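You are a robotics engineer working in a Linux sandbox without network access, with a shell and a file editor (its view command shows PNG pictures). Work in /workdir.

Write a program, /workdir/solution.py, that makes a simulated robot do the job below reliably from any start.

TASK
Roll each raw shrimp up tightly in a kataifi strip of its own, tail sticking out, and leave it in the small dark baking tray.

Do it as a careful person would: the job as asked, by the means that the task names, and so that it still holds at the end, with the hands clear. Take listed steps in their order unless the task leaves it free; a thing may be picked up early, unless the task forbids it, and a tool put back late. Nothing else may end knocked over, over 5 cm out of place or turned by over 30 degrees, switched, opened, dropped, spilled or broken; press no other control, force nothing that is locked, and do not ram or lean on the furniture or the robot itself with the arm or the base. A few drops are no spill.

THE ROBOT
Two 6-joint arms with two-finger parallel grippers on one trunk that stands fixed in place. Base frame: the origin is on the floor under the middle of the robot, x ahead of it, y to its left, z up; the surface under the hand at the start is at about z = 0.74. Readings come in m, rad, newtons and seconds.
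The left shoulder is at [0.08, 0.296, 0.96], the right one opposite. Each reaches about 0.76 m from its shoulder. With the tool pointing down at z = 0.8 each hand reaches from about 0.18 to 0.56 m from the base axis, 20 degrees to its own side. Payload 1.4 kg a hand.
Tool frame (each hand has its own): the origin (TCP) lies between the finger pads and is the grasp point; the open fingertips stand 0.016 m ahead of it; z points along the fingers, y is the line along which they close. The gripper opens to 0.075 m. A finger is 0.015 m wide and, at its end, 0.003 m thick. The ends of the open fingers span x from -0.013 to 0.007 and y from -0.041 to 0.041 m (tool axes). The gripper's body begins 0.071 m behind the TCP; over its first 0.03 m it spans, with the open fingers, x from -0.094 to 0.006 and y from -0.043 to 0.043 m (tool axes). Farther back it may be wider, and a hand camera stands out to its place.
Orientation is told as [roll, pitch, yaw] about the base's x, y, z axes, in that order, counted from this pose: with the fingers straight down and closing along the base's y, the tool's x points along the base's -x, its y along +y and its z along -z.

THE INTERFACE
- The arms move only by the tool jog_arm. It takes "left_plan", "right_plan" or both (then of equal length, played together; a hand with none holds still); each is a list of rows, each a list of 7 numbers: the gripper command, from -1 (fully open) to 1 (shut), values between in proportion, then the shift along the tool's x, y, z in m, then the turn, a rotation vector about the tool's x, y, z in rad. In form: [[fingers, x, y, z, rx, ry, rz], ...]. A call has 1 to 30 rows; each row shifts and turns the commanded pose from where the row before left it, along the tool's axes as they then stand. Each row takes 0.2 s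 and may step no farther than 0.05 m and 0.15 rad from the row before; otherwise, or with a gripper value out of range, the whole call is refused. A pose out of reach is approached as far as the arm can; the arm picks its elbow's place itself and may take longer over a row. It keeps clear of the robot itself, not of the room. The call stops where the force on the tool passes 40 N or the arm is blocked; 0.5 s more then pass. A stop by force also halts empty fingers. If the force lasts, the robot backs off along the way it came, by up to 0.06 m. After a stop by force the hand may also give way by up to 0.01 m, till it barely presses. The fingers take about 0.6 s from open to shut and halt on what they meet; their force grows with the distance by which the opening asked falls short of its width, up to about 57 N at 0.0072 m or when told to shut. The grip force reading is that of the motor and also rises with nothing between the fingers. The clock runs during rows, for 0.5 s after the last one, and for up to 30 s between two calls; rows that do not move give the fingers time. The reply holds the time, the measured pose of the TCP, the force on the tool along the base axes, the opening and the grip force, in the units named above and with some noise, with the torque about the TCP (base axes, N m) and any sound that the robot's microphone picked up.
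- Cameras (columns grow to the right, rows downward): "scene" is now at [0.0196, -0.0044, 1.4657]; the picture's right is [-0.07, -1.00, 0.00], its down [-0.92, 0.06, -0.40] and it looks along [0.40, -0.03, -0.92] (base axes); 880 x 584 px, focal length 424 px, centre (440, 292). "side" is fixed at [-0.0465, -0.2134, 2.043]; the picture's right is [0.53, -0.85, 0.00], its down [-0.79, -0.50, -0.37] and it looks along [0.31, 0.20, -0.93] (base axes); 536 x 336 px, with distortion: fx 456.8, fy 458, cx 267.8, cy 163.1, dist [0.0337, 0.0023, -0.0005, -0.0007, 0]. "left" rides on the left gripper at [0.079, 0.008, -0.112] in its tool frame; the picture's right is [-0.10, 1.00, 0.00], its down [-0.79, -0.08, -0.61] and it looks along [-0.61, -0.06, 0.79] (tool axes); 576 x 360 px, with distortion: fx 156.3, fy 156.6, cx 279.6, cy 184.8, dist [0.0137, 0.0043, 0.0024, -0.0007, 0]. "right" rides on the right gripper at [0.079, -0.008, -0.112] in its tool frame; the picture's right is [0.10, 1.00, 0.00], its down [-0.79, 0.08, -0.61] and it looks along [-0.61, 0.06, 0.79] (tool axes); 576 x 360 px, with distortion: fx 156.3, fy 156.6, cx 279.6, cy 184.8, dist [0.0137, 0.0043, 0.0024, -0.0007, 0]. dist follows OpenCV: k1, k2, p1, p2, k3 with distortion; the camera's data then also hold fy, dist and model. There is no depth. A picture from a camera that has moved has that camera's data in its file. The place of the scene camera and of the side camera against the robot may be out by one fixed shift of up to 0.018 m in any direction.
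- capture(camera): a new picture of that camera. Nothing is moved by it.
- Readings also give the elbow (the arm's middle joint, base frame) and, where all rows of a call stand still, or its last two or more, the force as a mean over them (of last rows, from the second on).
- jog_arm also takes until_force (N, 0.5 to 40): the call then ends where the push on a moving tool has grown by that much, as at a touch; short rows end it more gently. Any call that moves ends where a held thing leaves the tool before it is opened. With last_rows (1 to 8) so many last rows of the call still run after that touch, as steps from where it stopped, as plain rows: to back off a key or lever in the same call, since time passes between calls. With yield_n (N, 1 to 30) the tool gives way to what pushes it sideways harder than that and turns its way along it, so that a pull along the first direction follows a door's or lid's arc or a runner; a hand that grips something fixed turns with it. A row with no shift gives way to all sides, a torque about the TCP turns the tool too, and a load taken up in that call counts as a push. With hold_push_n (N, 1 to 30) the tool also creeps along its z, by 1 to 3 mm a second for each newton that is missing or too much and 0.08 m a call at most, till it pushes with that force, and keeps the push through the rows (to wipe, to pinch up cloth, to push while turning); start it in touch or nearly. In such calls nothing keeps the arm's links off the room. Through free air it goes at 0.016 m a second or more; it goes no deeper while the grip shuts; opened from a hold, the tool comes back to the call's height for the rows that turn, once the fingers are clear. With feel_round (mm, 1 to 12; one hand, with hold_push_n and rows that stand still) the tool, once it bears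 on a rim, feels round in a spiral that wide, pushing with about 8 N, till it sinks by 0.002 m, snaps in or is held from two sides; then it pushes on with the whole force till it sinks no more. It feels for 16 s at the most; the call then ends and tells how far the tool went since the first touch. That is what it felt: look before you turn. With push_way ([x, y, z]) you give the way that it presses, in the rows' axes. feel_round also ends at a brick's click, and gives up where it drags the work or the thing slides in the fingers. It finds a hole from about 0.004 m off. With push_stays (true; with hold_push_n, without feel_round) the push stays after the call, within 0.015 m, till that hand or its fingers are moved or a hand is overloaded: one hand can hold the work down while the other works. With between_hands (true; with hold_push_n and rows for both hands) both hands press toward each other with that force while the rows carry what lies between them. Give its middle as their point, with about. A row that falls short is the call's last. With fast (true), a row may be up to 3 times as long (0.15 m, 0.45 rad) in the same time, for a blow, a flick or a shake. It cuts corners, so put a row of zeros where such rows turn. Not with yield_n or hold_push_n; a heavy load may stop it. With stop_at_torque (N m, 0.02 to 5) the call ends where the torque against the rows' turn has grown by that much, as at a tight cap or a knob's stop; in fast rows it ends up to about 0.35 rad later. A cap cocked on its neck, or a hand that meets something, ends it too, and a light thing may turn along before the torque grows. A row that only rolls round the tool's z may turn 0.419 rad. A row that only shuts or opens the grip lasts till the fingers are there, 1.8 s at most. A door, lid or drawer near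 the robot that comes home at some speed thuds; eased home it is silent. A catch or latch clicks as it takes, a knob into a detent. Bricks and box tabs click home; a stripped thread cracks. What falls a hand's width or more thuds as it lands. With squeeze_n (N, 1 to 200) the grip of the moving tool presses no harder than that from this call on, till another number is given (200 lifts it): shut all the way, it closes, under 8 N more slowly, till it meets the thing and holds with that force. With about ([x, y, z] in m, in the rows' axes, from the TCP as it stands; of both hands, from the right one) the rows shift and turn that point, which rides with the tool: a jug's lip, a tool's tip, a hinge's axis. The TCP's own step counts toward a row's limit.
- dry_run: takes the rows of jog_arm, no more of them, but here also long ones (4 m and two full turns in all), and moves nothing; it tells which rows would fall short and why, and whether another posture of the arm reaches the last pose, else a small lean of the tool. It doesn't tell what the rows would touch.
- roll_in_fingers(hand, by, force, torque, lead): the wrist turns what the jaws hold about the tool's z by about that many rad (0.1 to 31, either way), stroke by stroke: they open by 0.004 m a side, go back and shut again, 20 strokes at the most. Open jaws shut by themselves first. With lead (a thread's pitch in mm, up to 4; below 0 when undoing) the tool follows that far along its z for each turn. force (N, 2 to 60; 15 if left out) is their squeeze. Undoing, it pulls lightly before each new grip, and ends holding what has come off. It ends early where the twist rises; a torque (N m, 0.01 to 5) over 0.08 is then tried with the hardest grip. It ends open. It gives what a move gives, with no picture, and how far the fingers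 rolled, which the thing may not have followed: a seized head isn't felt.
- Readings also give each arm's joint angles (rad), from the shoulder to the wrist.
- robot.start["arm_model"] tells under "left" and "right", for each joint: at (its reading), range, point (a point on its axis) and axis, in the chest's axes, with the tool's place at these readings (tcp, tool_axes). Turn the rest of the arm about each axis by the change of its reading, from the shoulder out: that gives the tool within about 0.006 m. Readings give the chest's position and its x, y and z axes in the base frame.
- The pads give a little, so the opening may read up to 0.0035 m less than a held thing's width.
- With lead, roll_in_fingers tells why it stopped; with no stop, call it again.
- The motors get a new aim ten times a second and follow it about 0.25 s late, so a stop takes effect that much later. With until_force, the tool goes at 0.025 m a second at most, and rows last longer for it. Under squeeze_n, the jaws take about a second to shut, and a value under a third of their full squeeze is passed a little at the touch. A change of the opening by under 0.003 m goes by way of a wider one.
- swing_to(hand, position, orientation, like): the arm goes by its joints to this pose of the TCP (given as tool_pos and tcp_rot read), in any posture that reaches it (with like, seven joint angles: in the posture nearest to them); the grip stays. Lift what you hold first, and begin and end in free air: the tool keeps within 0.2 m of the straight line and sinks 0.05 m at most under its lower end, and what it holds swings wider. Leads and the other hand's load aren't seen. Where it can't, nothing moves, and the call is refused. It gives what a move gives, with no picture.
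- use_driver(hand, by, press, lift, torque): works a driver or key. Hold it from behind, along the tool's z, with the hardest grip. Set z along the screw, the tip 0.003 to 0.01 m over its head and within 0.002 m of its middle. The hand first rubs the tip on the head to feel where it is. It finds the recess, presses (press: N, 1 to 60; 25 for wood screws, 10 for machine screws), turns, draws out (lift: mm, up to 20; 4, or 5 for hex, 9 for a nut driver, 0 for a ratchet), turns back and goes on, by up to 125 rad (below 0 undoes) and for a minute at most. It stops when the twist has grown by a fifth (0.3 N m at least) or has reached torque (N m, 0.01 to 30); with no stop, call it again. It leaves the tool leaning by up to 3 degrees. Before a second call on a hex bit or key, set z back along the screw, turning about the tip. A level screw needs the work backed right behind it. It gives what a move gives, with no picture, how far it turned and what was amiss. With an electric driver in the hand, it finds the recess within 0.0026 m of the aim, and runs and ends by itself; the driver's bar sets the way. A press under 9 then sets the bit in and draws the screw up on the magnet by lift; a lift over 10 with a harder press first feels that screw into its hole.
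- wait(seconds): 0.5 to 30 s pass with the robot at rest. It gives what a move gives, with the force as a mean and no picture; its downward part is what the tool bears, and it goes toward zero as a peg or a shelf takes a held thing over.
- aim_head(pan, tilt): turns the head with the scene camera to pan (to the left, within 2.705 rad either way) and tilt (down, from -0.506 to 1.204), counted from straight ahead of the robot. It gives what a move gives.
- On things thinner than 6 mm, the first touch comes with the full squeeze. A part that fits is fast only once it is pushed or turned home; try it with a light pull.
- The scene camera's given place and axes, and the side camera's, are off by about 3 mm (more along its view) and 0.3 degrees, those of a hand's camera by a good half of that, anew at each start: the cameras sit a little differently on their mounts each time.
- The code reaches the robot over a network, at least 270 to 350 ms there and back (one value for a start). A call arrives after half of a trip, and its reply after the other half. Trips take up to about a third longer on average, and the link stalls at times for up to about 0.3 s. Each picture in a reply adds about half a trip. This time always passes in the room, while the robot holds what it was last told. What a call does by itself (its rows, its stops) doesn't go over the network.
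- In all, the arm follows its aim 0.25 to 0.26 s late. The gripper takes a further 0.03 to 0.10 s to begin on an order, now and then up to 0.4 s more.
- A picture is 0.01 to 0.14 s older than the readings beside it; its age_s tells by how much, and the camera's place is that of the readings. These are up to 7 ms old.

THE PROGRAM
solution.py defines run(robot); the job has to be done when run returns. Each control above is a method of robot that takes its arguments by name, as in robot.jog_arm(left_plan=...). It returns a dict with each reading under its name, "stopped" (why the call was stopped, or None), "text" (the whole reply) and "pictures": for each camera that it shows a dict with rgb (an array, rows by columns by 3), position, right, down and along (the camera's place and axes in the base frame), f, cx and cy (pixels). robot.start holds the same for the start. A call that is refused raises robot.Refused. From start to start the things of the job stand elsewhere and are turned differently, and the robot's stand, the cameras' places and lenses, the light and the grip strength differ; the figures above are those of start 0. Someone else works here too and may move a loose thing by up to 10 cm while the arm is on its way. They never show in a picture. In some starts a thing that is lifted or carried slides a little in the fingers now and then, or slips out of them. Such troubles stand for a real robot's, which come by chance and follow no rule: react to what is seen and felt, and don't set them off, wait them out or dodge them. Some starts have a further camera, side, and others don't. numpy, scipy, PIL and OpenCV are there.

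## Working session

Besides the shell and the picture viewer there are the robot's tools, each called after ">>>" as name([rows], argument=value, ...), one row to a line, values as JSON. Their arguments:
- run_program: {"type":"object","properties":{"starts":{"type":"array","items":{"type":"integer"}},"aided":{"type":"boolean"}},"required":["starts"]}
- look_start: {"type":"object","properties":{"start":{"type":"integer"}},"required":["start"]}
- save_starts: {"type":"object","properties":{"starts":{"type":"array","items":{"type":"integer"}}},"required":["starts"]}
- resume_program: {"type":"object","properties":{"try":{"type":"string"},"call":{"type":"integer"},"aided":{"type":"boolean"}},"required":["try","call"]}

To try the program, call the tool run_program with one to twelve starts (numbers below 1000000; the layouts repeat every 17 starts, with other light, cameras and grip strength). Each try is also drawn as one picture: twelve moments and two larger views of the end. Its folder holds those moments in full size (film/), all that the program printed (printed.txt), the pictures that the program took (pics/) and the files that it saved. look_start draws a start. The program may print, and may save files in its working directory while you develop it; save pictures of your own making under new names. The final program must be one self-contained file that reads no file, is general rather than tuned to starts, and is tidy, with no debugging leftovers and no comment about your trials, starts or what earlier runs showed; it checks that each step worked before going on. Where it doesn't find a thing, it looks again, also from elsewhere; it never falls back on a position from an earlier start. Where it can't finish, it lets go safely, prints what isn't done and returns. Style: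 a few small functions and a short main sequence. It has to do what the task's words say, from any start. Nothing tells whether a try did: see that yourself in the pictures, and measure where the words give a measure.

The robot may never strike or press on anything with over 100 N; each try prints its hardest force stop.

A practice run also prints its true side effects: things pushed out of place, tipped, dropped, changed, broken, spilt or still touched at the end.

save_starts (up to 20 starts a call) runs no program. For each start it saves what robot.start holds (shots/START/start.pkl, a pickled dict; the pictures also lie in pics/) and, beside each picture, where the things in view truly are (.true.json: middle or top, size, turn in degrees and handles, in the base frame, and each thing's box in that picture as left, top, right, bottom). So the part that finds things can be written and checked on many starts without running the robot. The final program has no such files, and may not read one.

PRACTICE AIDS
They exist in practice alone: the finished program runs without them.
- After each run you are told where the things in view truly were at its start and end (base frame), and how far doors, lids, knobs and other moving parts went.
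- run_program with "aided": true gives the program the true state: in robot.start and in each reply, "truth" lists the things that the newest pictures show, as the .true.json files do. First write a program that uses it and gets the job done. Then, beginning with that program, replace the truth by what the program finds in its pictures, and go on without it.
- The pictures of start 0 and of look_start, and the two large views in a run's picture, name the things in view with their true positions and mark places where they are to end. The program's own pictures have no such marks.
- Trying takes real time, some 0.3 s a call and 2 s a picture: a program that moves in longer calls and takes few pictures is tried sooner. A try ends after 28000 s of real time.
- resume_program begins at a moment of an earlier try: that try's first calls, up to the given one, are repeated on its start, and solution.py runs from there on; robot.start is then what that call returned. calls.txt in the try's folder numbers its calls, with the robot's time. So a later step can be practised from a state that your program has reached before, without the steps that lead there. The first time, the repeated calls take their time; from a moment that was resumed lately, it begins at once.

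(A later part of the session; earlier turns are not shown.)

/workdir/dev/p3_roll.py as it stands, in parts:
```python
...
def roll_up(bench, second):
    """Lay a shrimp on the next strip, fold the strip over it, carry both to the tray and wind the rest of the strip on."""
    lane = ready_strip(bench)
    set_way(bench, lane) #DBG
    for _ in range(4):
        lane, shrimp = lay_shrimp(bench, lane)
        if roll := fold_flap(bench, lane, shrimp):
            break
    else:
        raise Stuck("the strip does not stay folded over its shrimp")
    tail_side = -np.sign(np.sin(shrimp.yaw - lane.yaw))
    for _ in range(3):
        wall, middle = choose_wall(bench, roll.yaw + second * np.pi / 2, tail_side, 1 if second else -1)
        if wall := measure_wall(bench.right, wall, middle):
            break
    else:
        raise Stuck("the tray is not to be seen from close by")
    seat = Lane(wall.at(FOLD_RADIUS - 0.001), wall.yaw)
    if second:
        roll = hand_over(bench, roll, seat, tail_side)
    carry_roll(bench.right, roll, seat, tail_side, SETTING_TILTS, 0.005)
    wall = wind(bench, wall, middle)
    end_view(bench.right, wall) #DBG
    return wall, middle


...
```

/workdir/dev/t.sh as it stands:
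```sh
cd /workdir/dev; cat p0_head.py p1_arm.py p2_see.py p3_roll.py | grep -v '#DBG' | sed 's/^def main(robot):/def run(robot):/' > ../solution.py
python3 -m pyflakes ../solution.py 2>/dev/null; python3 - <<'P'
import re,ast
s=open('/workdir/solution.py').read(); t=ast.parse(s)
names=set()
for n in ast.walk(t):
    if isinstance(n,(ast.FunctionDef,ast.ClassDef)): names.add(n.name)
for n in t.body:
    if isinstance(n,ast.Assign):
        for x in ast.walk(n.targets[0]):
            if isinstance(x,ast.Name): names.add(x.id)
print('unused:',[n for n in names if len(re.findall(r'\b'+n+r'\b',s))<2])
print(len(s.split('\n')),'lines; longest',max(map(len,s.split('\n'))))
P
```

```bash
cd /workdir/dev; sed -n 88,400p p3_roll.py
```

```text
    arm.move(raised(spot, 0.04), free=True)
    too_high = arm.feel(spot) - BOARD_Z
    arm.error[8] -= too_high
    arm.place[2] -= too_high
    note('cal', arm.name, fitting, np.degrees(arm.error[:6]).round(1), (arm.error[6:9] * 1000).round(1), 'high %.1f' % (1000 * too_high), arm.white.round(2)) #DBG
    return fitting > 200 and abs(too_high) < 0.012


def get_ready(bench):
    """Calibrate both arms on the board. Returns True."""
    def both_strips(view, board):
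        return strips if len(strips := find_strips(view, board)) == 2 else None

    strips = bench.survey(both_strips, "the two strips are not to be seen")
    for _ in range(3):
        board, good = bench.board, True
        for arm in (bench.left, bench.right):
            good &= calibrate(arm, board, strips)
            bench.park(arm)
        strips = bench.survey(both_strips, "the two strips are not to be seen")
        if good and np.abs(board_corners(board) - board_corners(bench.board)).max() < 0.006:
            break
    else:
        raise Stuck("the hands' cameras do not agree with the board")
    return True


# ---------------------------------------------------------------- bringing a strip within easy reach

def look_at_end(arm, lane, tilt, lean):
    """The lane from the strip's end as it is seen from close by."""
    arm.travel(lane.hand(arm, 0.01, 0.05, tilt, lean=lean), OPEN)
    return need(arm.seek(find_end, lane), "the strip's end is not to be seen")


def scoop_end(arm, lane, edge, tilt, lean):
    """Pinch the end that overhangs the board from below, this far along it. True if it is held."""
    opening = min(0.02 / np.sin(-tilt), OPEN)
    finger = partial(lane.back_finger, arm, tilt=tilt, lean=lean)
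    arm.move(finger(-0.007, 0.01, opening=opening), opening=opening, free=True)
    arm.move(*[finger(along, up, opening=opening) for along, up in ((-0.007, -0.008), (edge, -0.008), (edge, 0.005))], step=0.004)
    widths = np.linspace(opening, PINCH, int(opening / 0.005))
    arm.move(*[finger(edge, 0.009 - 0.004 * width / opening, opening=width) for width in widths], opening=widths)
    return arm.width > PINCH + 0.0003


def draw_near(bench, near, by, tilt):
    """Take the strip by its near end and draw it so far toward the robot. False if that end cannot be taken."""
    arm, lean = bench.easiest(lambda arm: [near.hand(arm, 0.003, 0, tilt)], "the strip's near end", np.sort(LEANS)[1:])
    for deepest in (0.007, 0.009, 0.011):
        near = look_at_end(arm, near, tilt, lean)
        overhang = box_outline(BOARD_SIZE, *bench.board.local(near.point)[:2])
        if overhang < 0.007:
            break
        held = scoop_end(arm, near, min(overhang - 0.005, deepest), tilt, lean)
        goal = max((near.hand(arm, 0.025 - by, 0.06, last, lean=lean) for last in (tilt, rad(-18), 0)), key=arm.ease)
        note('draw', arm.name, 'by %.0f W%.1f' % (1000 * by, 1000 * arm.width), np.degrees([tilt, *goal[3:]]).round()) #DBG
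        if held:
            arm.move(near.hand(arm, 0.01, 0.035, tilt, lean=lean), goal, step=0.01, thin=True)
        arm.grip(0.03)
        arm.move(raised(arm.place, 0.05), free=True)
        if held:
            return True
    return False


def ready_strip(bench):
    """The lane from the far end of the rightmost strip, which is first drawn near if that end lies too far off."""
    strip = bench.survey(find_strips, "no strip is to be seen")[0]
    yaw = wrapped(strip.yaw, np.pi)
    near, far = (Lane(strip.point - way * STRIP_LENGTH / 2 * heading(yaw), yaw + (way < 0) * np.pi) for way in (1, -1))
    by = min(far.point[0] - EASY_END, bench.board.local(far.point)[0] + BOARD_SIZE[0] / 2 - FLAP - 0.03)
    tilts = [tilt for tilt, arm in product(SCOOP_TILTS, (bench.left, bench.right)) if arm.reaches(near.hand(arm, 0.003, 0, tilt, lean=rad(5)))]
    if by < 0.045 or not tilts or not draw_near(bench, near, by, tilts[0]):
        return far
    lane = bench.survey(lambda view, _: find_end(view, Lane(far.at(by / 2), far.yaw), by / 2 + 0.03), "the strip's end is not to be seen")
    note('drawn', (far.local(lane.point)[:2] * 1000).round()) #DBG
    return lane


# ---------------------------------------------------------------- laying a shrimp on its strip

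def on_board(point):
    return point[2] > BOARD_Z - 0.005


def grasp_pose(arm, shrimp, leans):
    """The most upright pose across this shrimp that the arm reaches, or None."""
    def strain(place):
        return 1.5 * abs(place[4]) + abs(place[5] - LEANS[0]) - 0.07 * np.cos(place[3] - arm.place[3])

    places = [pose(shrimp.point, wrapped(shrimp.yaw + flip), tilt, lean)
              for flip, tilt, lean in product((0, np.pi), rad(np.arange(-40, 41, 10)), leans)]
    return next((place for place in sorted(places, key=strain) if arm.reaches(place, raised(place, 0.07))), None)


def pick_shrimp(arm, shrimp, leans, swing, opening):
    """Look closely at the shrimp and lift it. Returns the hand's lean and the shrimp's heading against it, or None."""
    for look in range(5):
        if shrimp is None or (place := grasp_pose(arm, shrimp, leans)) is None:
            return None
        if look and np.linalg.norm((place - arm.place)[:2]) < 0.015 and np.cos(place[3] - arm.place[3]) > 0.9:
            break
        arm.travel(raised(place, 0.06), OPEN)
        shrimp = find_shrimp(arm.look(), shrimp, swing)
    else:
        return None
    arm.move(raised(place, 0.035), opening=opening, free=True)
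    if on_board(place):
        landing = place[2] = BOARD_Z + STRIP_THICK / 2
        arm.move(raised(place, arm.corner(place) + 0.015), free=True)
    else:
        landing = arm.feel(place)
        place[2] = min(landing, place[2] + 0.002)
    note('pick', arm.name, np.degrees(place[3:]).round(), 'floor %.1f' % (1000 * (landing - shrimp.point[2])), end=' ') #DBG
    if landing < place[2] + 0.011:
        lowest = max(GRIP_HEIGHT, landing - place[2] + arm.corner(place) + 0.001)
        for height in lowest + np.arange(0, 0.007, 0.002):     # a finger that has caught the dish's rim too is drawn up past it
            arm.move(raised(place, height), step=0.005)
            arm.grip(0, GENTLE)
            note('z%.1f w%.1f' % (1000 * (arm.true_place(arm.joints)[2] - place[2]), 1000 * arm.width), end=' ') #DBG
            if arm.width < BARE_WIDTH:
                break
        else:
            arm.grip(opening)
    arm.move(raised(place, 0.07), step=0.015)
    note('w%.1f' % (1000 * arm.width)) #DBG
    by_the_tail = arm.width < 0.0185
    return (place[5], shrimp.yaw - place[3] + np.pi * by_the_tail) if arm.holds() else None


def put_shrimp(arm, place):
    """Let the held shrimp go just over the surface under this pose. False if it was lost on the way."""
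    place = raised(place, GRIP_HEIGHT + 0.0035)
    arm.travel(raised(place, 0.045))
    if not arm.holds():
        return False
    arm.move(raised(place, 0.012), free=True)
    arm.move(place, step=0.004)
    tell_put(arm, place) #DBG
    let_go(arm, raised(place, 0.025), raised(place, 0.05), opening=OPEN)
    tell_put(arm, place, '\n') #DBG
    return True


def let_go(arm, *places, opening):
    """Open a little, draw the fingers off what they held, then open wide on the way to the last pose."""
    narrow = arm.width + 0.008
    arm.grip(narrow)
    arm.move(*places, opening=[narrow, opening], step=[0.008, 0.02], swing=0.14, free=True)


def spare_spot(arm, layer, board, lean):
    """The pose on the board in which one arm best leaves a shrimp for the laying arm, and the ease of both with it."""
    def ease(place):
        taking = max(layer.ease(*leaning([place], other)) for other in LEANS[:3:2])
        return min(arm.ease(place), max(taking, rad(1)))

    places = [pose(board.at(along, across), board.yaw, 0, lean) for across in (0.0, 0.115) for along in (-0.06, -0.03, 0.0, 0.03, -0.085)]
    place = max(places, key=ease)
    return place, ease(place)


def well_laid(lane, shrimp):
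    along, across, _ = lane.local(shrimp.point)
    return abs(along - FLAP) < 0.0055 and abs(across) < 0.007 and abs(np.cos(shrimp.yaw - lane.yaw)) < 0.14


def lay_shrimp(bench, lane, shrimp=None):
    """Lay a shrimp across the strip, a flap's length from its end. Returns the lane and the shrimp as they then lie.

    A shrimp from the dish is first put on the bare board, where it can be gripped truly."""
    def across_strip(arm, lean=LEANS[0]):
        return [lane.hand(arm, FLAP, STRIP_THICK + up, lean=lean) for up in (0, 0.06)]

    missed = []
    for attempt in range(14):
        layer, swing = bench.easiest(across_strip, "the strip")[0], 45 if shrimp else 90
        if shrimp is None:
            shrimps = bench.survey(find_bare_shrimps, "no shrimp is to be seen")
            shrimp = max(shrimps, key=lambda one: one[0] + 0.15 * on_board(one[1].point)
                         - 0.06 * sum(np.linalg.norm(one[1].point - spot) < 0.03 for spot in missed))[1]
        arm = layer if on_board(shrimp.point) and grasp_pose(layer, shrimp, ANY_LEANS) is not None else bench.left
        direct = [lean for lean in ANY_LEANS[ANY_LEANS < rad(26)] if on_board(shrimp.point) and arm.ease(*across_strip(arm, lean)) > rad(35)]
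        leans = direct
        for least in rad([35, 0]):
            if grasp_pose(arm, shrimp, leans) is None:
                leans = [lean for lean in ANY_LEANS if spare_spot(arm, layer, bench.board, lean)[1] > least]
        bench.park(bench.other(arm))
        missed.append(shrimp.point)
        grip, shrimp = pick_shrimp(arm, shrimp, leans, swing, (0.038, 0.032)[attempt % 2]), None
        if grip is None:
            continue
        lean, twist = grip
        place = across_strip(arm, lean)[0] if lean in direct else spare_spot(arm, layer, bench.board, lean)[0]
        if arm.place[0] > place[0]:        # come back first, clear of what stands behind the board
            arm.move(np.r_[place[0], arm.place[1:]], step=0.03, free=True)
        if not put_shrimp(arm, place):
            continue
        view = arm.look()
        shrimp = find_shrimp(view, Frame(place[:3], place[3] + twist), 45)
        if lean in direct:
            end = find_end(view, lane) or arm.seek(find_end, lane)
            lane, shrimp = (end, shrimp) if end else (ready_strip(bench), None)
            tell(arm, lane, 'laid %s' % (shrimp and (lane.local(shrimp.point)[:2] * 1000).round())) #DBG
            if shrimp and well_laid(lane, shrimp):
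                return lane, shrimp
    raise Stuck("the shrimp will not lie across its strip")


# ---------------------------------------------------------------- folding the flap over it

def pinch_end(arm, lane, lean):
    """Hold the flat end down with the leading finger and push it up into a loop with the other. True if the loop is held."""
    def finger(up, opening):
        tilt = max(-np.arcsin(0.0015 / (min(opening, BITE) + 0.003)), PINCH_TILT)
        return lane.back_finger(arm, BITE - opening, up, tilt, opening, lean)

    widths = np.linspace(BITE + 0.008, DOUBLE_PINCH, 9)
    arm.move(finger(0.02, widths[0]), opening=widths[0], free=True)
    floor = arm.feel(finger(0.0, widths[0])) - lane.point[2] + 0.0075 * np.sin(lean)
    path = [finger(floor, width) for width in widths]
    arm.move(*path, opening=widths, thin=True)
    note('pinch floor %.1f' % (1000 * floor)) #DBG
    if arm.width > DOUBLE_PINCH + 0.0005:
        return True
    tell(arm, lane, 'REJECT W%.1f' % (1000 * arm.width)) #DBG
    arm.move(*path[-2::-1], finger(0.03, widths[0]), opening=[*widths[-2::-1], widths[0]], thin=True)
    tell(arm, lane, 'raised') #DBG
    return False


def flap_path(arm, lane, along, lean=0.0, slant=0.0):
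    """Poses that carry the pinched end up over the shrimp, which lies this far along the strip, and at this slant.

    They end before the strip would be creased outward at the fingertips."""
    radius, path = SHRIMP_RADIUS + STRIP_THICK / 2, []
    for angle, tilt in zip(rad(np.linspace(25, 135, 11)), np.r_[PINCH_TILT, np.linspace(PINCH_TILT, FOLD_TILT, 10)]):
        free = along - BITE - radius * angle - 0.002
        ahead = along - radius * np.sin(angle) - free * np.cos(angle)
        path.append(lane.hand(arm, ahead, radius * (1 - np.cos(angle)) + free * np.sin(angle) + 0.003,
                              tilt, 0, slant * (ahead - BITE), lean))
    return path


def wipe_path(arm, roll, lean=0.0):
    """Poses in which the trailing finger strokes the flap down the shrimp's front, with the openings WIPE_OPENINGS."""
    path = ((0.014, 0.032, 25), (0.017, 0.021, 10), (0.0175, 0.011, 10), (0.024, 0.018, 10), (0.024, 0.04, 10))
    return [roll.back_finger(arm, along, up, rad(tilt), opening, lean) for (along, up, tilt), opening in zip(path, WIPE_OPENINGS)]


def smooth_back(arm, roll, lean):
    """Sweep a flap that has not stayed over the shrimp back down onto the board."""
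    path = ((0.022, 0.05), (0.022, 0.03), (-0.012, 0.03), (-0.022, 0.02), (-0.026, 0.007), (-FLAP - 0.015, 0.006), (-FLAP - 0.015, 0.04))
    arm.move(*[roll.hand(arm, along, up, rad(10), lean=lean) for along, up in path], opening=[0.004] * len(path), step=0.008)


def fold_flap(bench, lane, shrimp):
    """Fold the strip's end over the shrimp. Returns a lane that starts under the shrimp, or None if it has to be laid anew."""
    along, slant = lane.local(shrimp.point)[0], wrapped(shrimp.yaw - lane.yaw - np.pi / 2, np.pi)

    def poses(arm):
        return [lane.hand(arm, BITE / 2, 0, PINCH_TILT), *flap_path(arm, lane, along)[::-3], *wipe_path(arm, Lane(lane.at(along), lane.yaw))[:3]]

    arm, lean = bench.easiest(poses, "the strip's end", np.sort(LEANS), rad(42))
    bench.park(bench.other(arm))
    for _ in range(4):
        lane = look_at_end(arm, lane, 0, lean)
        seen = arm.seek(find_shrimp, shrimp, 30)
        note('again', seen and (shrimp.local(seen.point)[:2] * 1000).round(), seen and np.degrees(wrapped(seen.yaw - shrimp.yaw)).round()) #DBG
        if seen is None or np.linalg.norm(shrimp.local(seen.point)[:2]) > 0.02 or np.cos(seen.yaw - shrimp.yaw) < 0.97:
            return None
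        if pinch_end(arm, lane, lean):
            break
    else:
        raise Stuck("the strip's end cannot be pinched up")
    tell(arm, lane, 'held %s %d %d over0 W%.1f' % (arm.name, round(np.degrees(PINCH_TILT)), round(np.degrees(lean)), 1000 * arm.width)) #DBG
    arm.move(*flap_path(arm, lane, along, lean, slant), step=0.008, swing=0.1, thin=True)
    tell(arm, lane, 'wrapped 40 W%.1f S%d' % (1000 * arm.width, round(np.degrees(slant)))) #DBG
    arm.grip(0.012)
    roll = Lane(lane.at(along), lane.yaw + slant)
    arm.move(*wipe_path(arm, roll, lean), opening=WIPE_OPENINGS, step=0.005, swing=0.1)
    arm.move(roll.hand(arm, 0, 0.06, lean=lean), opening=OPEN, swing=0.12, free=True)
    tell(arm, lane, 'folded') #DBG
    side_view(arm, roll, 'fold') #DBG
    seen = arm.seek(find_roll, roll, FOLD_RADIUS)
    if seen and roll.local(seen.point)[0] > -0.025:
        return seen
    smooth_back(arm, roll, lean)
    tell(arm, lane, 'raised') #DBG


# ---------------------------------------------------------------- carrying and winding

def pinch_sleeve(hand, arm, tilt):
    """Push the slack out of the fold from behind, then close on the shrimp in it. Returns the roll's radius, or None."""
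    def finger(along, up, opening):
        return hand(along + opening / 2 * np.cos(tilt), up - opening / 2 * np.sin(tilt), tilt)

    low = max(FOLD_RADIUS - CARRY_DEPTH + FOLD_RADIUS * np.sin(tilt), 0.003)
    arm.move(finger(-0.024, 0.045, 0.056), opening=0.056, free=True)
    arm.move(finger(-0.024, low + 0.006, 0.056), finger(-0.022, low, 0.056), finger(-0.011, low, 0.048), finger(-0.011, low, 0.033),
             opening=[0.056, 0.056, 0.048, 0.033], step=[0.008, 0.003, 0.003, 0.003])
    return arm.width / 2 + 0.001 if arm.grip(0, GENTLE) > WRAPPED_WIDTH else None


def carry_legs(arm, roll, goal, tilts, lean, aside=0.0):
    """Poses that take a roll, lift it till its loose end hangs, bring it over the goal, and lay that end out."""
    start, end = partial(roll.hand, arm, lean=lean), partial(goal.hand, arm, lean=lean)
    loose = STRIP_LENGTH - FLAP
    return ([start(-0.03, 0, tilts[0]), start(-0.03, 0.06, tilts[0]), start(0.02, 0.05, tilts[0])],
            [start(0.03, loose + 0.025, tilts[1])],
            [end(loose + 0.03, loose + 0.04, tilts[2], across=aside)],
```

```bash
cd /workdir/dev; sed -i 's/SETTING_TILTS, 0.005)/SETTING_TILTS, 0.01)/' p3_roll.py; sh t.sh; grep -n "DBG\|note(\|tell(\|V(" ../solution.py; cp ../solution.py tidy065.py; mkdir -p old15; cp p0_head.py p1_arm.py p2_see.py p3_roll.py old15/; tail -22 ../solution.py
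```

```text
unused: []
1272 lines; longest 145
    if arm.holds():
        arm.travel(np.r_[arm.place[:2], BOARD_Z + 0.015, arm.place[3:]], step=0.015)
    arm.grip(0.05)


def run(robot):
    bench, finished = Bench(robot), []

    def attempt(what, step, *arguments):
        try:
            return step(*arguments)
        except (Stuck, robot.Refused) as reason:
            print(f"Not done: {what}, since {reason}")
            set_down(bench.right)
            set_down(bench.left)

    if attempt("both rolls", get_ready, bench):
        for second in (0, 1):
            finished.append(attempt(f"roll {second + 1}", roll_up, bench, second))
    if len(finished) == 2 and finished[0]:
        attempt("roll 1", check_roll, bench, *finished[0])
    bench.park(bench.right, bench.left)
```

>>> run_program(starts=[270,271,272,273,274,275,276,277,278,279])

```text
start 270: the program ran to its end; ended at 788 s after 438 calls; force stops 0; side effects: none; picture: runs/065_start270/film.png
truly, at the start (base frame, m): small dark baking tray top [0.49, -0.285, 0.744], turned -90.0 degrees; buttered kataifi strip middle [0.424, 0.05, 0.763], its own corners [[0.308, 0.066, 0.761], [0.309, 0.026, 0.761], [0.54, 0.036, 0.763], [0.539, 0.072, 0.763]], 100% lying open; buttered kataifi strip middle [0.427, -0.08, 0.763], its own corners [[0.311, -0.064, 0.761], [0.314, -0.101, 0.761], [0.541, -0.095, 0.763], [0.543, -0.056, 0.763]], 100% lying open; straightened raw shrimp middle [0.409, 0.26, 0.755], turned 48.0 degrees; straightened raw shrimp middle [0.615, 0.235, 0.75], turned 66.0 degrees; blue shrimp dish middle [0.437, 0.282, 0.746], turned -107.0 degrees; pastry board middle [0.457, -0.014, 0.751], turned -88.0 degrees; small dark baking tray middle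 [0.49, -0.285, 0.747], turned -90.0 degrees
truly, at the end (base frame, m): small dark baking tray top [0.49, -0.293, 0.744], turned -89.0 degrees; buttered kataifi strip middle [0.562, -0.299, 0.751], its own corners [[0.568, -0.382, 0.755], [0.532, -0.371, 0.748], [0.519, -0.278, 0.745], [0.521, -0.259, 0.745]], 68% lying open; buttered kataifi strip middle [0.48, -0.353, 0.76], its own corners [[0.515, -0.349, 0.745], [0.478, -0.347, 0.745], [0.457, -0.365, 0.761], [0.496, -0.365, 0.759]], 26% lying open; straightened raw shrimp middle [0.53, -0.22, 0.753], turned 0.0 degrees; straightened raw shrimp middle [0.454, -0.35, 0.759], turned 3.0 degrees; blue shrimp dish middle [0.437, 0.282, 0.746], turned -107.0 degrees; small dark baking tray middle [0.49, -0.293, 0.747], turned -89.0 degrees; pastry board middle [0.456, -0.014, 0.751], turned -88.0 degrees
Not done: roll 2, since the fingers keep missing the roll

start 271: the program ran to its end; ended at 709 s after 370 calls; force stops 0; side effects: none; picture: runs/065_start271/film.png
truly, at the start (base frame, m): small dark baking tray top [0.34, -0.285, 0.744], turned -90.0 degrees; buttered kataifi strip middle [0.296, 0.056, 0.763], its own corners [[0.181, 0.077, 0.761], [0.18, 0.037, 0.761], [0.411, 0.038, 0.763], [0.412, 0.073, 0.763]], 100% lying open; buttered kataifi strip middle [0.294, -0.073, 0.763], its own corners [[0.179, -0.053, 0.761], [0.18, -0.09, 0.761], [0.408, -0.094, 0.763], [0.41, -0.055, 0.763]], 100% lying open; straightened raw shrimp middle [0.239, 0.249, 0.755], turned 101.0 degrees; straightened raw shrimp middle [0.442, 0.348, 0.75], turned -69.0 degrees; pastry board middle [0.326, -0.009, 0.751], turned -91.0 degrees; blue shrimp dish middle [0.245, 0.277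, 0.746], turned -83.0 degrees; small dark baking tray middle [0.34, -0.285, 0.747], turned -90.0 degrees; recipe leaflet middle [0.6, 0.058, 0.873], turned -89.0 degrees
truly, at the end (base frame, m): small dark baking tray top [0.34, -0.292, 0.744], turned -89.0 degrees; buttered kataifi strip middle [0.375, -0.228, 0.762], its own corners [[0.359, -0.238, 0.745], [0.396, -0.223, 0.75], [0.4, -0.217, 0.771], [0.37, -0.216, 0.755]], 28% lying open; buttered kataifi strip middle [0.301, -0.358, 0.761], its own corners [[0.31, -0.343, 0.745], [0.276, -0.359, 0.745], [0.284, -0.377, 0.768], [0.316, -0.364, 0.754]], 22% lying open; straightened raw shrimp middle [0.318, -0.349, 0.762], turned -161.0 degrees; straightened raw shrimp middle [0.352, -0.228, 0.759], turned -6.0 degrees; small dark baking tray middle [0.34, -0.292, 0.747], turned -89.0 degrees; blue shrimp dish middle [0.245, 0.277, 0.746], turned -83.0 degrees; sealed dough carton middle [0.6, -0.378, 0.765], turned -94.0 degrees; pastry board middle [0.326, -0.009, 0.751], turned -91.0 degrees; recipe leaflet middle [0.6, 0.058, 0.873], turned -89.0 degrees

start 272: the program ran to its end; ended at 722 s after 375 calls; force stops 0; side effects: none; picture: runs/065_start272/film.png
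truly, at the start (base frame, m): small dark baking tray top [0.34, -0.235, 0.744], turned -90.0 degrees; buttered kataifi strip middle [0.333, 0.093, 0.763], its own corners [[0.219, 0.114, 0.761], [0.218, 0.074, 0.761], [0.449, 0.074, 0.763], [0.449, 0.109, 0.763]], 100% lying open; buttered kataifi strip middle [0.331, -0.037, 0.763], its own corners [[0.216, -0.017, 0.761], [0.217, -0.054, 0.761], [0.445, -0.058, 0.763], [0.448, -0.019, 0.763]], 100% lying open; straightened raw shrimp middle [0.297, 0.328, 0.755], turned -34.0 degrees; straightened raw shrimp middle [0.473, 0.328, 0.75], turned -76.0 degrees; blue shrimp dish middle [0.289, 0.304, 0.746], turned -83.0 degrees; pastry board middle [0.363, 0.027, 0.751], turned -91.0 degrees; small dark baking tray middle [0.34, -0.235, 0.747], turned -90.0 degrees; recipe leaflet middle [0.612, 0.05, 0.873], turned -89.0 degrees
truly, at the end (base frame, m): small dark baking tray top [0.339, -0.241, 0.744], turned -90.0 degrees; buttered kataifi strip middle [0.382, -0.186, 0.759], its own corners [[0.371, -0.193, 0.745], [0.411, -0.19, 0.745], [0.398, -0.175, 0.763], [0.367, -0.183, 0.749]], 25% lying open; buttered kataifi strip middle [0.315, -0.306, 0.759], its own corners [[0.346, -0.29, 0.745], [0.309, -0.289, 0.745], [0.296, -0.321, 0.759], [0.335, -0.314, 0.759]], 27% lying open; straightened raw shrimp middle [0.291, -0.307, 0.76], turned 9.0 degrees; straightened raw shrimp middle [0.359, -0.19, 0.762], turned 0.0 degrees; blue shrimp dish middle [0.289, 0.304, 0.746], turned -83.0 degrees; small dark baking tray middle [0.339, -0.241, 0.747], turned -90.0 degrees; sealed dough carton middle [0.6, -0.328, 0.765], turned -94.0 degrees; pastry board middle [0.363, 0.027, 0.751], turned -91.0 degrees

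start 273: the program ran to its end; ended at 932 s after 475 calls; force stops 0; side effects: none; picture: runs/065_start273/film.png
truly, at the start (base frame, m): small dark baking tray top [0.49, -0.285, 0.744], turned -90.0 degrees; buttered kataifi strip middle [0.483, 0.05, 0.763], its own corners [[0.368, 0.068, 0.761], [0.368, 0.028, 0.761], [0.599, 0.034, 0.763], [0.598, 0.07, 0.763]], 100% lying open; buttered kataifi strip middle [0.484, -0.08, 0.763], its own corners [[0.368, -0.062, 0.761], [0.371, -0.099, 0.761], [0.598, -0.097, 0.763], [0.6, -0.058, 0.763]], 100% lying open; straightened raw shrimp middle [0.324, 0.179, 0.75], turned -88.0 degrees; straightened raw shrimp middle [0.537, 0.289, 0.755], turned -134.0 degrees; blue shrimp dish middle [0.536, 0.257, 0.746], turned -112.0 degrees; pastry board middle [0.515, -0.015, 0.751], turned -89.0 degrees; small dark baking tray middle [0.49, -0.285, 0.747], turned -90.0 degrees
truly, at the end (base frame, m): small dark baking tray top [0.479, -0.361, 0.744], turned -94.0 degrees; buttered kataifi strip middle [0.509, -0.297, 0.76], its own corners [[0.481, -0.311, 0.746], [0.52, -0.321, 0.747], [0.529, -0.294, 0.752], [0.496, -0.292, 0.751]], 22% lying open; buttered kataifi strip middle [0.45, -0.417, 0.761], its own corners [[0.476, -0.419, 0.745], [0.487, -0.43, 0.767], [0.427, -0.423, 0.748], [0.461, -0.409, 0.75]], 25% lying open; straightened raw shrimp middle [0.428, -0.416, 0.759], turned 7.0 degrees; straightened raw shrimp middle [0.527, -0.295, 0.762], turned 177.0 degrees; small dark baking tray middle [0.479, -0.361, 0.747], turned -94.0 degrees; blue shrimp dish middle [0.536, 0.257, 0.746], turned -112.0 degrees

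start 274: the program ran to its end; ended at 882 s after 434 calls; force stops 0; side effects: none; picture: runs/065_start274/film.png
truly, at the start (base frame, m): small dark baking tray top [0.49, -0.385, 0.744], turned -90.0 degrees; buttered kataifi strip middle [0.463, -0.051, 0.763], its own corners [[0.349, -0.026, 0.761], [0.347, -0.066, 0.761], [0.577, -0.074, 0.763], [0.579, -0.038, 0.763]], 100% lying open; buttered kataifi strip middle [0.457, -0.181, 0.763], its own corners [[0.342, -0.156, 0.761], [0.342, -0.194, 0.761], [0.569, -0.205, 0.763], [0.573, -0.166, 0.763]], 100% lying open; straightened raw shrimp middle [0.664, 0.167, 0.75], turned -136.0 degrees; straightened raw shrimp middle [0.418, 0.185, 0.755], turned 17.0 degrees; pastry board middle [0.491, -0.117, 0.751], turned -93.0 degrees; blue shrimp dish middle [0.434, 0.151, 0.746], turned -98.0 degrees; small dark baking tray middle [0.49, -0.385, 0.747], turned -90.0 degrees; recipe leaflet middle [0.76, -0.115, 0.873], turned -88.0 degrees
truly, at the end (base frame, m): small dark baking tray top [0.494, -0.358, 0.744], turned -93.0 degrees; buttered kataifi strip middle [0.517, -0.297, 0.76], its own corners [[0.487, -0.303, 0.745], [0.527, -0.306, 0.745], [0.539, -0.289, 0.747], [0.504, -0.295, 0.752]], 25% lying open; buttered kataifi strip middle [0.444, -0.419, 0.76], its own corners [[0.459, -0.424, 0.745], [0.424, -0.433, 0.748], [0.423, -0.433, 0.764], [0.461, -0.425, 0.76]], 23% lying open; straightened raw shrimp middle [0.459, -0.412, 0.758], turned -170.0 degrees; straightened raw shrimp middle [0.548, -0.299, 0.758], turned -176.0 degrees; blue shrimp dish middle [0.434, 0.151, 0.746], turned -98.0 degrees; small dark baking tray middle [0.494, -0.358, 0.747], turned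 -93.0 degrees

start 275: the program ran to its end; ended at 758 s after 391 calls; force stops 0; side effects: none; picture: runs/065_start275/film.png
truly, at the start (base frame, m): small dark baking tray top [0.39, -0.235, 0.744], turned -90.0 degrees; buttered kataifi strip middle [0.331, 0.101, 0.763], its own corners [[0.218, 0.131, 0.761], [0.214, 0.091, 0.761], [0.445, 0.074, 0.763], [0.448, 0.109, 0.763]], 100% lying open; buttered kataifi strip middle [0.319, -0.028, 0.763], its own corners [[0.206, 0.001, 0.761], [0.204, -0.036, 0.761], [0.431, -0.057, 0.763], [0.437, -0.018, 0.763]], 100% lying open; straightened raw shrimp middle [0.261, 0.316, 0.755], turned 139.0 degrees; straightened raw shrimp middle [0.376, 0.314, 0.755], turned 96.0 degrees; pastry board middle [0.356, 0.033, 0.751], turned -95.0 degrees; blue shrimp dish middle [0.304, 0.334, 0.746], turned -88.0 degrees; small dark baking tray middle [0.39, -0.235, 0.747], turned -90.0 degrees; recipe leaflet middle [0.666, 0.046, 0.873], turned -91.0 degrees
truly, at the end (base frame, m): small dark baking tray top [0.389, -0.244, 0.744], turned -88.0 degrees; buttered kataifi strip middle [0.398, -0.178, 0.761], its own corners [[0.371, -0.168, 0.747], [0.41, -0.173, 0.745], [0.41, -0.173, 0.772], [0.375, -0.165, 0.765]], 23% lying open; buttered kataifi strip middle [0.328, -0.311, 0.76], its own corners [[0.347, -0.302, 0.745], [0.31, -0.302, 0.745], [0.311, -0.323, 0.764], [0.349, -0.322, 0.755]], 21% lying open; straightened raw shrimp middle [0.348, -0.306, 0.76], turned -176.0 degrees; straightened raw shrimp middle [0.411, -0.181, 0.76], turned -179.0 degrees; blue shrimp dish middle [0.305, 0.334, 0.746], turned -88.0 degrees; small dark baking tray middle [0.389, -0.244, 0.747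], turned -88.0 degrees; pastry board middle [0.356, 0.033, 0.751], turned -95.0 degrees; sealed dough carton middle [0.65, -0.328, 0.765], turned -94.0 degrees

start 276: the program ran to its end; ended at 760 s after 394 calls; force stops 0; side effects: none; picture: runs/065_start276/film.png
truly, at the start (base frame, m): small dark baking tray top [0.39, -0.285, 0.744], turned -90.0 degrees; buttered kataifi strip middle [0.345, 0.072, 0.763], its own corners [[0.231, 0.097, 0.761], [0.229, 0.057, 0.761], [0.459, 0.049, 0.763], [0.461, 0.085, 0.763]], 100% lying open; buttered kataifi strip middle [0.338, -0.058, 0.763], its own corners [[0.224, -0.033, 0.761], [0.224, -0.071, 0.761], [0.451, -0.082, 0.763], [0.455, -0.043, 0.763]], 100% lying open; straightened raw shrimp middle [0.513, 0.231, 0.75], turned 90.0 degrees; straightened raw shrimp middle [0.391, 0.283, 0.755], turned -66.0 degrees; pastry board middle [0.372, 0.005, 0.751], turned -93.0 degrees; small dark baking tray middle [0.39, -0.285, 0.747], turned -90.0 degrees; blue shrimp dish middle [0.383, 0.312, 0.746], turned -96.0 degrees; recipe leaflet middle [0.655, 0.033, 0.873], turned -91.0 degrees
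truly, at the end (base frame, m): small dark baking tray top [0.389, -0.289, 0.744], turned -90.0 degrees; buttered kataifi strip middle [0.432, -0.223, 0.76], its own corners [[0.416, -0.238, 0.745], [0.456, -0.239, 0.745], [0.445, -0.211, 0.764], [0.411, -0.215, 0.755]], 21% lying open; buttered kataifi strip middle [0.358, -0.353, 0.759], its own corners [[0.382, -0.331, 0.745], [0.345, -0.332, 0.746], [0.338, -0.365, 0.757], [0.374, -0.358, 0.752]], 25% lying open; straightened raw shrimp middle [0.409, -0.227, 0.763], turned 3.0 degrees; straightened raw shrimp middle [0.334, -0.357, 0.762], turned 5.0 degrees; blue shrimp dish middle [0.383, 0.312, 0.746], turned -96.0 degrees; small dark baking tray middle [0.389, -0.289, 0.747], turned -90.0 degrees; sealed dough carton middle [0.65, -0.378, 0.765], turned -94.0 degrees; pastry board middle [0.372, 0.005, 0.751], turned -93.0 degrees

start 277: the program ran to its end; ended at 732 s after 388 calls; force stops 0; side effects: none; picture: runs/065_start277/film.png
truly, at the start (base frame, m): small dark baking tray top [0.44, -0.335, 0.744], turned -90.0 degrees; buttered kataifi strip middle [0.381, 0.023, 0.763], its own corners [[0.271, 0.061, 0.761], [0.264, 0.022, 0.761], [0.492, -0.013, 0.763], [0.498, 0.023, 0.763]], 100% lying open; buttered kataifi strip middle [0.36, -0.105, 0.763], its own corners [[0.249, -0.067, 0.761], [0.245, -0.104, 0.761], [0.469, -0.142, 0.763], [0.477, -0.104, 0.763]], 100% lying open; straightened raw shrimp middle [0.41, 0.221, 0.755], turned -42.0 degrees; straightened raw shrimp middle [0.53, 0.255, 0.75], turned 73.0 degrees; blue shrimp dish middle [0.367, 0.244, 0.746], turned -90.0 degrees; pastry board middle [0.401, -0.046, 0.751], turned -100.0 degrees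; small dark baking tray middle [0.44, -0.335, 0.747], turned -90.0 degrees; recipe leaflet middle [0.713, 0.026, 0.873], turned -89.0 degrees
truly, at the end (base frame, m): small dark baking tray top [0.44, -0.334, 0.744], turned -90.0 degrees; buttered kataifi strip middle [0.476, -0.273, 0.76], its own corners [[0.458, -0.277, 0.745], [0.498, -0.281, 0.745], [0.499, -0.267, 0.768], [0.47, -0.265, 0.751]], 23% lying open; buttered kataifi strip middle [0.426, -0.397, 0.759], its own corners [[0.453, -0.379, 0.745], [0.416, -0.386, 0.745], [0.401, -0.41, 0.756], [0.44, -0.405, 0.753]], 25% lying open; straightened raw shrimp middle [0.452, -0.276, 0.761], turned -3.0 degrees; straightened raw shrimp middle [0.404, -0.395, 0.76], turned 1.0 degrees; blue shrimp dish middle [0.367, 0.244, 0.746], turned -90.0 degrees; small dark baking tray middle [0.44, -0.334, 0.747], turned -90.0 degrees; pastry board middle [0.401, -0.046, 0.751], turned -100.0 degrees

start 278: the program ran to its end; ended at 792 s after 406 calls; force stops 0; side effects: none; picture: runs/065_start278/film.png
truly, at the start (base frame, m): small dark baking tray top [0.44, -0.335, 0.744], turned -90.0 degrees; buttered kataifi strip middle [0.383, -0.012, 0.763], its own corners [[0.268, 0.004, 0.761], [0.269, -0.036, 0.761], [0.499, -0.025, 0.763], [0.498, 0.011, 0.763]], 100% lying open; buttered kataifi strip middle [0.388, -0.141, 0.763], its own corners [[0.271, -0.127, 0.761], [0.275, -0.164, 0.761], [0.502, -0.156, 0.763], [0.503, -0.117, 0.763]], 100% lying open; straightened raw shrimp middle [0.428, 0.214, 0.755], turned 86.0 degrees; straightened raw shrimp middle [0.466, 0.187, 0.755], turned -100.0 degrees; blue shrimp dish middle [0.402, 0.21, 0.746], turned -97.0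 degrees; pastry board middle [0.417, -0.076, 0.751], turned -88.0 degrees; small dark baking tray middle [0.44, -0.335, 0.747], turned -90.0 degrees; recipe leaflet middle [0.697, 0.074, 0.873], turned -87.0 degrees
truly, at the end (base frame, m): small dark baking tray top [0.44, -0.331, 0.744], turned -90.0 degrees; buttered kataifi strip middle [0.452, -0.265, 0.763], its own corners [[0.434, -0.252, 0.751], [0.474, -0.251, 0.753], [0.476, -0.27, 0.771], [0.443, -0.269, 0.774]], 22% lying open; buttered kataifi strip middle [0.389, -0.395, 0.762], its own corners [[0.406, -0.404, 0.745], [0.369, -0.408, 0.749], [0.367, -0.4, 0.775], [0.406, -0.398, 0.771]], 22% lying open; straightened raw shrimp middle [0.468, -0.268, 0.76], turned 178.0 degrees; straightened raw shrimp middle [0.409, -0.391, 0.758], turned -177.0 degrees; blue shrimp dish middle [0.399, 0.211, 0.746], turned -97.0 degrees; small dark baking tray middle [0.44, -0.331, 0.747], turned -90.0 degrees; pastry board middle [0.417, -0.076, 0.751], turned -88.0 degrees; sealed dough carton middle [0.7, -0.428, 0.765], turned -94.0 degrees

start 279: the program ran to its end; ended at 806 s after 413 calls; force stops 0; side effects: none; picture: runs/065_start279/film.png
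truly, at the start (base frame, m): small dark baking tray top [0.49, -0.385, 0.744], turned -90.0 degrees; buttered kataifi strip middle [0.439, -0.016, 0.763], its own corners [[0.325, 0.013, 0.761], [0.322, -0.027, 0.761], [0.552, -0.042, 0.763], [0.555, -0.006, 0.763]], 100% lying open; buttered kataifi strip middle [0.428, -0.145, 0.763], its own corners [[0.314, -0.117, 0.761], [0.314, -0.154, 0.761], [0.54, -0.172, 0.763], [0.545, -0.134, 0.763]], 100% lying open; straightened raw shrimp middle [0.498, 0.246, 0.756], turned -158.0 degrees; straightened raw shrimp middle [0.368, 0.177, 0.75], turned 135.0 degrees; pastry board middle [0.464, -0.083, 0.751], turned -95.0 degrees; blue shrimp dish middle [0.529, 0.192, 0.746], turned -85.0 degrees; small dark baking tray middle [0.49, -0.385, 0.747], turned -90.0 degrees
truly, at the end (base frame, m): small dark baking tray top [0.489, -0.387, 0.744], turned -90.0 degrees; buttered kataifi strip middle [0.538, -0.328, 0.762], its own corners [[0.528, -0.338, 0.745], [0.568, -0.344, 0.745], [0.546, -0.337, 0.775], [0.511, -0.329, 0.776]], 27% lying open; buttered kataifi strip middle [0.445, -0.452, 0.762], its own corners [[0.456, -0.461, 0.745], [0.421, -0.465, 0.753], [0.421, -0.45, 0.777], [0.461, -0.451, 0.772]], 21% lying open; straightened raw shrimp middle [0.513, -0.324, 0.757], turned -4.0 degrees; straightened raw shrimp middle [0.458, -0.449, 0.758], turned 178.0 degrees; small dark baking tray middle [0.489, -0.387, 0.747], turned -90.0 degrees; blue shrimp dish middle [0.529, 0.192, 0.746], turned -85.0 degrees
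```

```bash
cd /workdir; python3 dev/ends.py 065; cat dev/ends.py; ls runs/065_start270 runs/065_start270/pics | head -30; cat runs/065_start27*/printed.txt
```

```text
# last hand views of both rolls and the last film frame, for each try of a run
import sys,glob,json,cv2,numpy as np,os
rows=[]
for run in sorted(glob.glob('/workdir/runs/%s_start*'%sys.argv[1])):
    n=run.split('start')[-1]
    if len(sys.argv)>2 and n not in sys.argv[2:]: continue
    f=sorted(glob.glob(run+'/film/*.png'))[-1]; im=cv2.imread(f)
    pics=sorted(glob.glob(run+'/pics/*_right.png'),key=lambda p:int(os.path.basename(p).split('_')[0])); sc=sorted(glob.glob(run+'/pics/*_scene.json'),key=lambda p:int(os.path.basename(p).split('_')[0]))[-1]
    num=lambda p:int(os.path.basename(p).split('_')[0])
    last=pics[-1]; prev=[p for p in pics if num(p)<num(last)-2][-1]
    g=cv2.cvtColor(im,cv2.COLOR_BGR2HSV); 
    tiles=[]
    for p in (prev,last):
        a=cv2.imread(p)[60:300,130:430]; tiles.append(cv2.resize(a,(300,240)))
    t=np.hstack(tiles); cv2.putText(t,n,(3,16),0,0.6,(0,255,0),2); rows.append(np.clip(t*1.25,0,255).astype(np.uint8))
while len(rows)%2: rows.append(np.zeros_like(rows[0]))
cv2.imwrite('/workdir/v/a.png',np.vstack([np.hstack(rows[i:i+2]) for i in range(0,len(rows),2)]))
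runs/065_start270:
calls.txt
film
film.png
pics
printed.txt
solution.py

runs/065_start270/pics:
000_left.json
000_left.png
000_right.json
000_right.png
000_scene.json
000_scene.png
000_side.json
000_side.png
005_scene.json
005_scene.png
008_left.json
008_left.png
009_left.json
009_left.png
011_left.json
011_left.png
012_left.json
012_left.png
015_left.json
015_left.png
016_left.json
Not done: roll 2, since the fingers keep missing the roll
```

View /workdir/v/a.png

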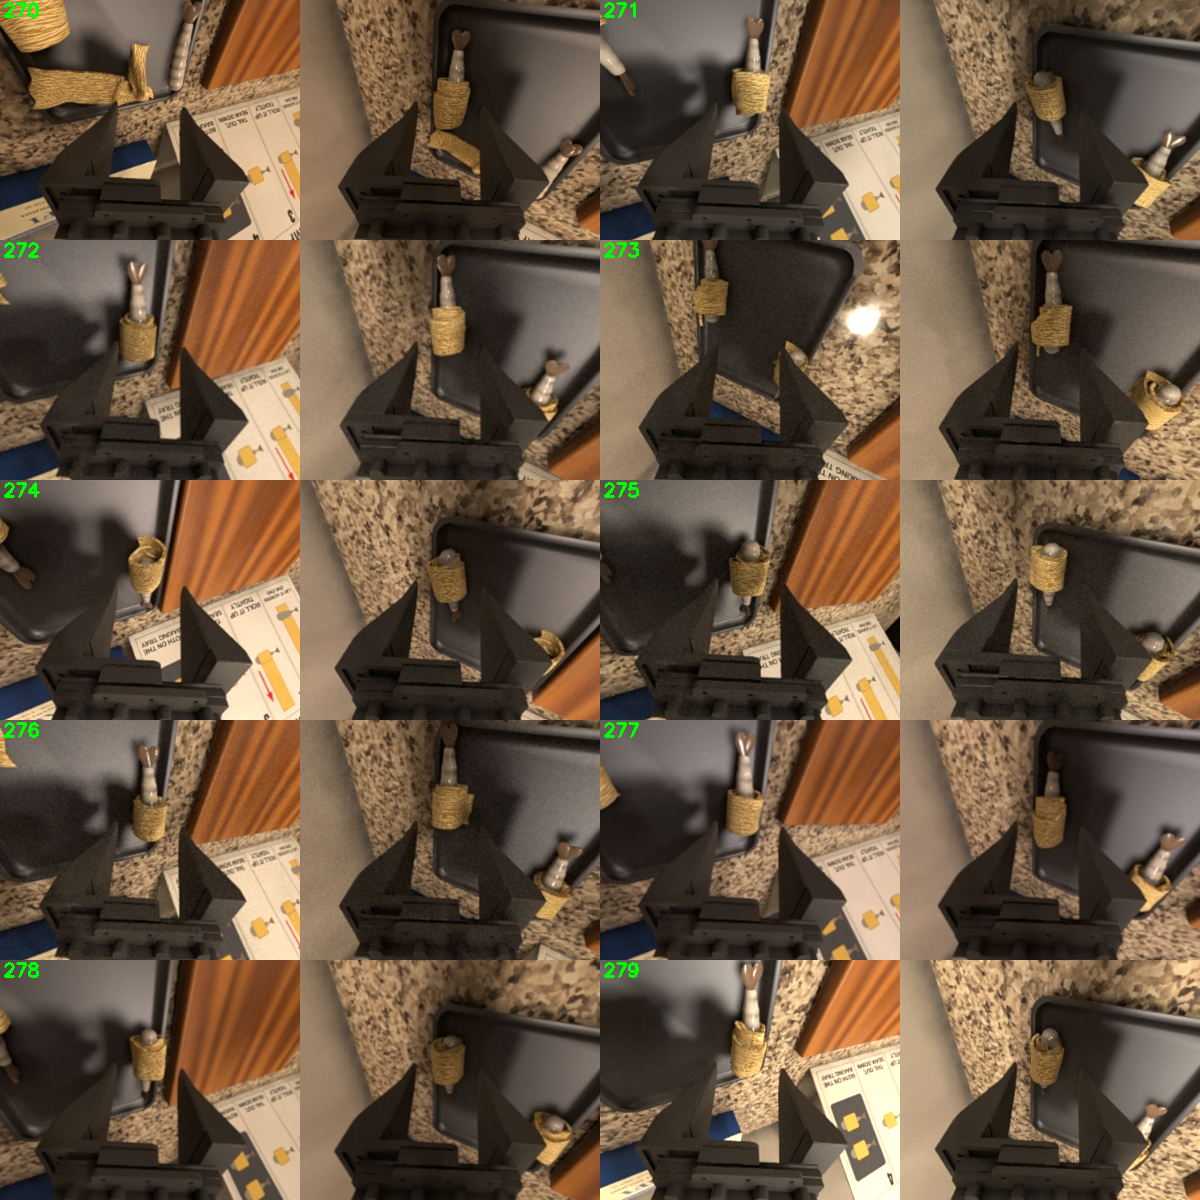

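```bash
cd /workdir; cat dev/seq.py; grep -n "" runs/065_start270/calls.txt | sed -n '330,400p' | cut -c1-170; ls runs/065_start270/film; ls runs/065_start270/pics | grep png | tail -50 | tr '\n' ' '
```

```text
import sys,glob,cv2,numpy as np
d=sys.argv[1]; a,b=int(sys.argv[2]),int(sys.argv[3])
fs=[f for f in sorted(glob.glob(f'/workdir/runs/{d}/pics/*.png')) if a<=int(f.split('/')[-1][:3])<=b and 'scene' not in f and 'side' not in f]
nums={int(f.split('/')[-1][:3]) for f in fs}
fs=[f for f in fs if int(f.split('/')[-1][:3])+1 not in nums]
ims=[]
for f in fs:
    im=cv2.imread(f)[0:300,110:470]; im=np.clip(im*1.25,0,255).astype(np.uint8); cv2.putText(im,f.split('/')[-1][:-4],(2,14),0,0.5,(0,255,0)); ims.append(im)
cols=4; h,w=ims[0].shape[:2]; S=np.zeros((-(-len(ims)//cols)*h,cols*w,3),np.uint8)
for k,i in enumerate(ims): S[k//cols*h:k//cols*h+h,k%cols*w:k%cols*w+w]=i
cv2.imwrite(sys.argv[4] if len(sys.argv)>4 else '/workdir/v/a.png',S)
330:330 580.4 s jog_arm
331:331 581.8 s jog_arm
332:332 583.6 s jog_arm
333:333 585.2 s jog_arm
334:334 585.5 s capture
335:335 585.9 s capture
336:336 587.5 s jog_arm
337:337 592.0 s jog_arm
338:338 594.5 s jog_arm
339:339 595.9 s jog_arm
340:340 597.7 s jog_arm
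341:341 598.0 s capture
342:342 598.4 s capture
343:343 600.2 s jog_arm
344:344 604.2 s jog_arm
345:345 606.0 s jog_arm
346:346 609.2 s jog_arm
347:347 614.2 s jog_arm
348:348 619.4 s jog_arm
349:349 621.8 s jog_arm
350:350 623.0 s jog_arm
351:351 625.2 s jog_arm
352:352 627.0 s jog_arm
353:353 630.2 s jog_arm
354:354 634.1 s jog_arm
355:355 635.9 s jog_arm
356:356 637.4 s jog_arm
357:357 638.8 s jog_arm
358:358 640.2 s jog_arm
359:359 641.6 s jog_arm
360:360 643.0 s jog_arm
361:361 644.8 s jog_arm
362:362 646.4 s jog_arm
363:363 646.7 s capture
364:364 647.1 s capture
365:365 648.9 s jog_arm
366:366 649.2 s capture
367:367 649.6 s capture
368:368 651.5 s jog_arm
369:369 651.8 s capture
370:370 652.3 s capture
371:371 654.2 s jog_arm
372:372 654.5 s capture
373:373 654.9 s capture
374:374 656.7 s jog_arm
375:375 657.0 s capture
376:376 657.4 s capture
377:377 659.1 s jog_arm
378:378 663.1 s jog_arm
379:379 665.0 s jog_arm
380:380 668.1 s jog_arm
381:381 671.8 s jog_arm
382:382 677.1 s jog_arm
383:383 679.8 s jog_arm
384:384 681.1 s jog_arm
385:385 683.4 s jog_arm
386:386 685.6 s jog_arm
387:387 685.9 s capture
388:388 686.3 s capture
389:389 689.0 s jog_arm
390:390 693.7 s jog_arm
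391:391 699.7 s jog_arm
392:392 704.7 s jog_arm
393:393 706.1 s jog_arm
394:394 708.5 s jog_arm
395:395 710.3 s jog_arm
396:396 710.6 s capture
397:397 711.0 s capture
398:398 711.5 s capture
399:399 714.2 s jog_arm
400:400 718.5 s jog_arm
00_0s.png
01_31s.png
02_76s.png
03_114s.png
04_148s.png
05_233s.png
06_324s.png
07_437s.png
08_511s.png
09_573s.png
10_708s.png
11_788s.png
284_left.png 285_left.png 303_left.png 304_left.png 306_left.png 307_left.png 320_left.png 321_left.png 323_left.png 324_left.png 325_left.png 326_left.png 344_left.png 345_left.png 349_scene.png 351_right.png 352_right.png 364_right.png 365_right.png 378_left.png 379_left.png 385_left.png 386_left.png 409_right.png 410_right.png 412_right.png 413_right.png 415_right.png 416_right.png 418_right.png 419_right.png 421_right.png 422_right.png 434_right.png 435_right.png 444_right.png 445_right.png 446_right.png 453_right.png 454_right.png 462_right.png 463_right.png 465_right.png 466_right.png 473_right.png 474_right.png 476_right.png 477_right.png 483_right.png 484_right.png 
```

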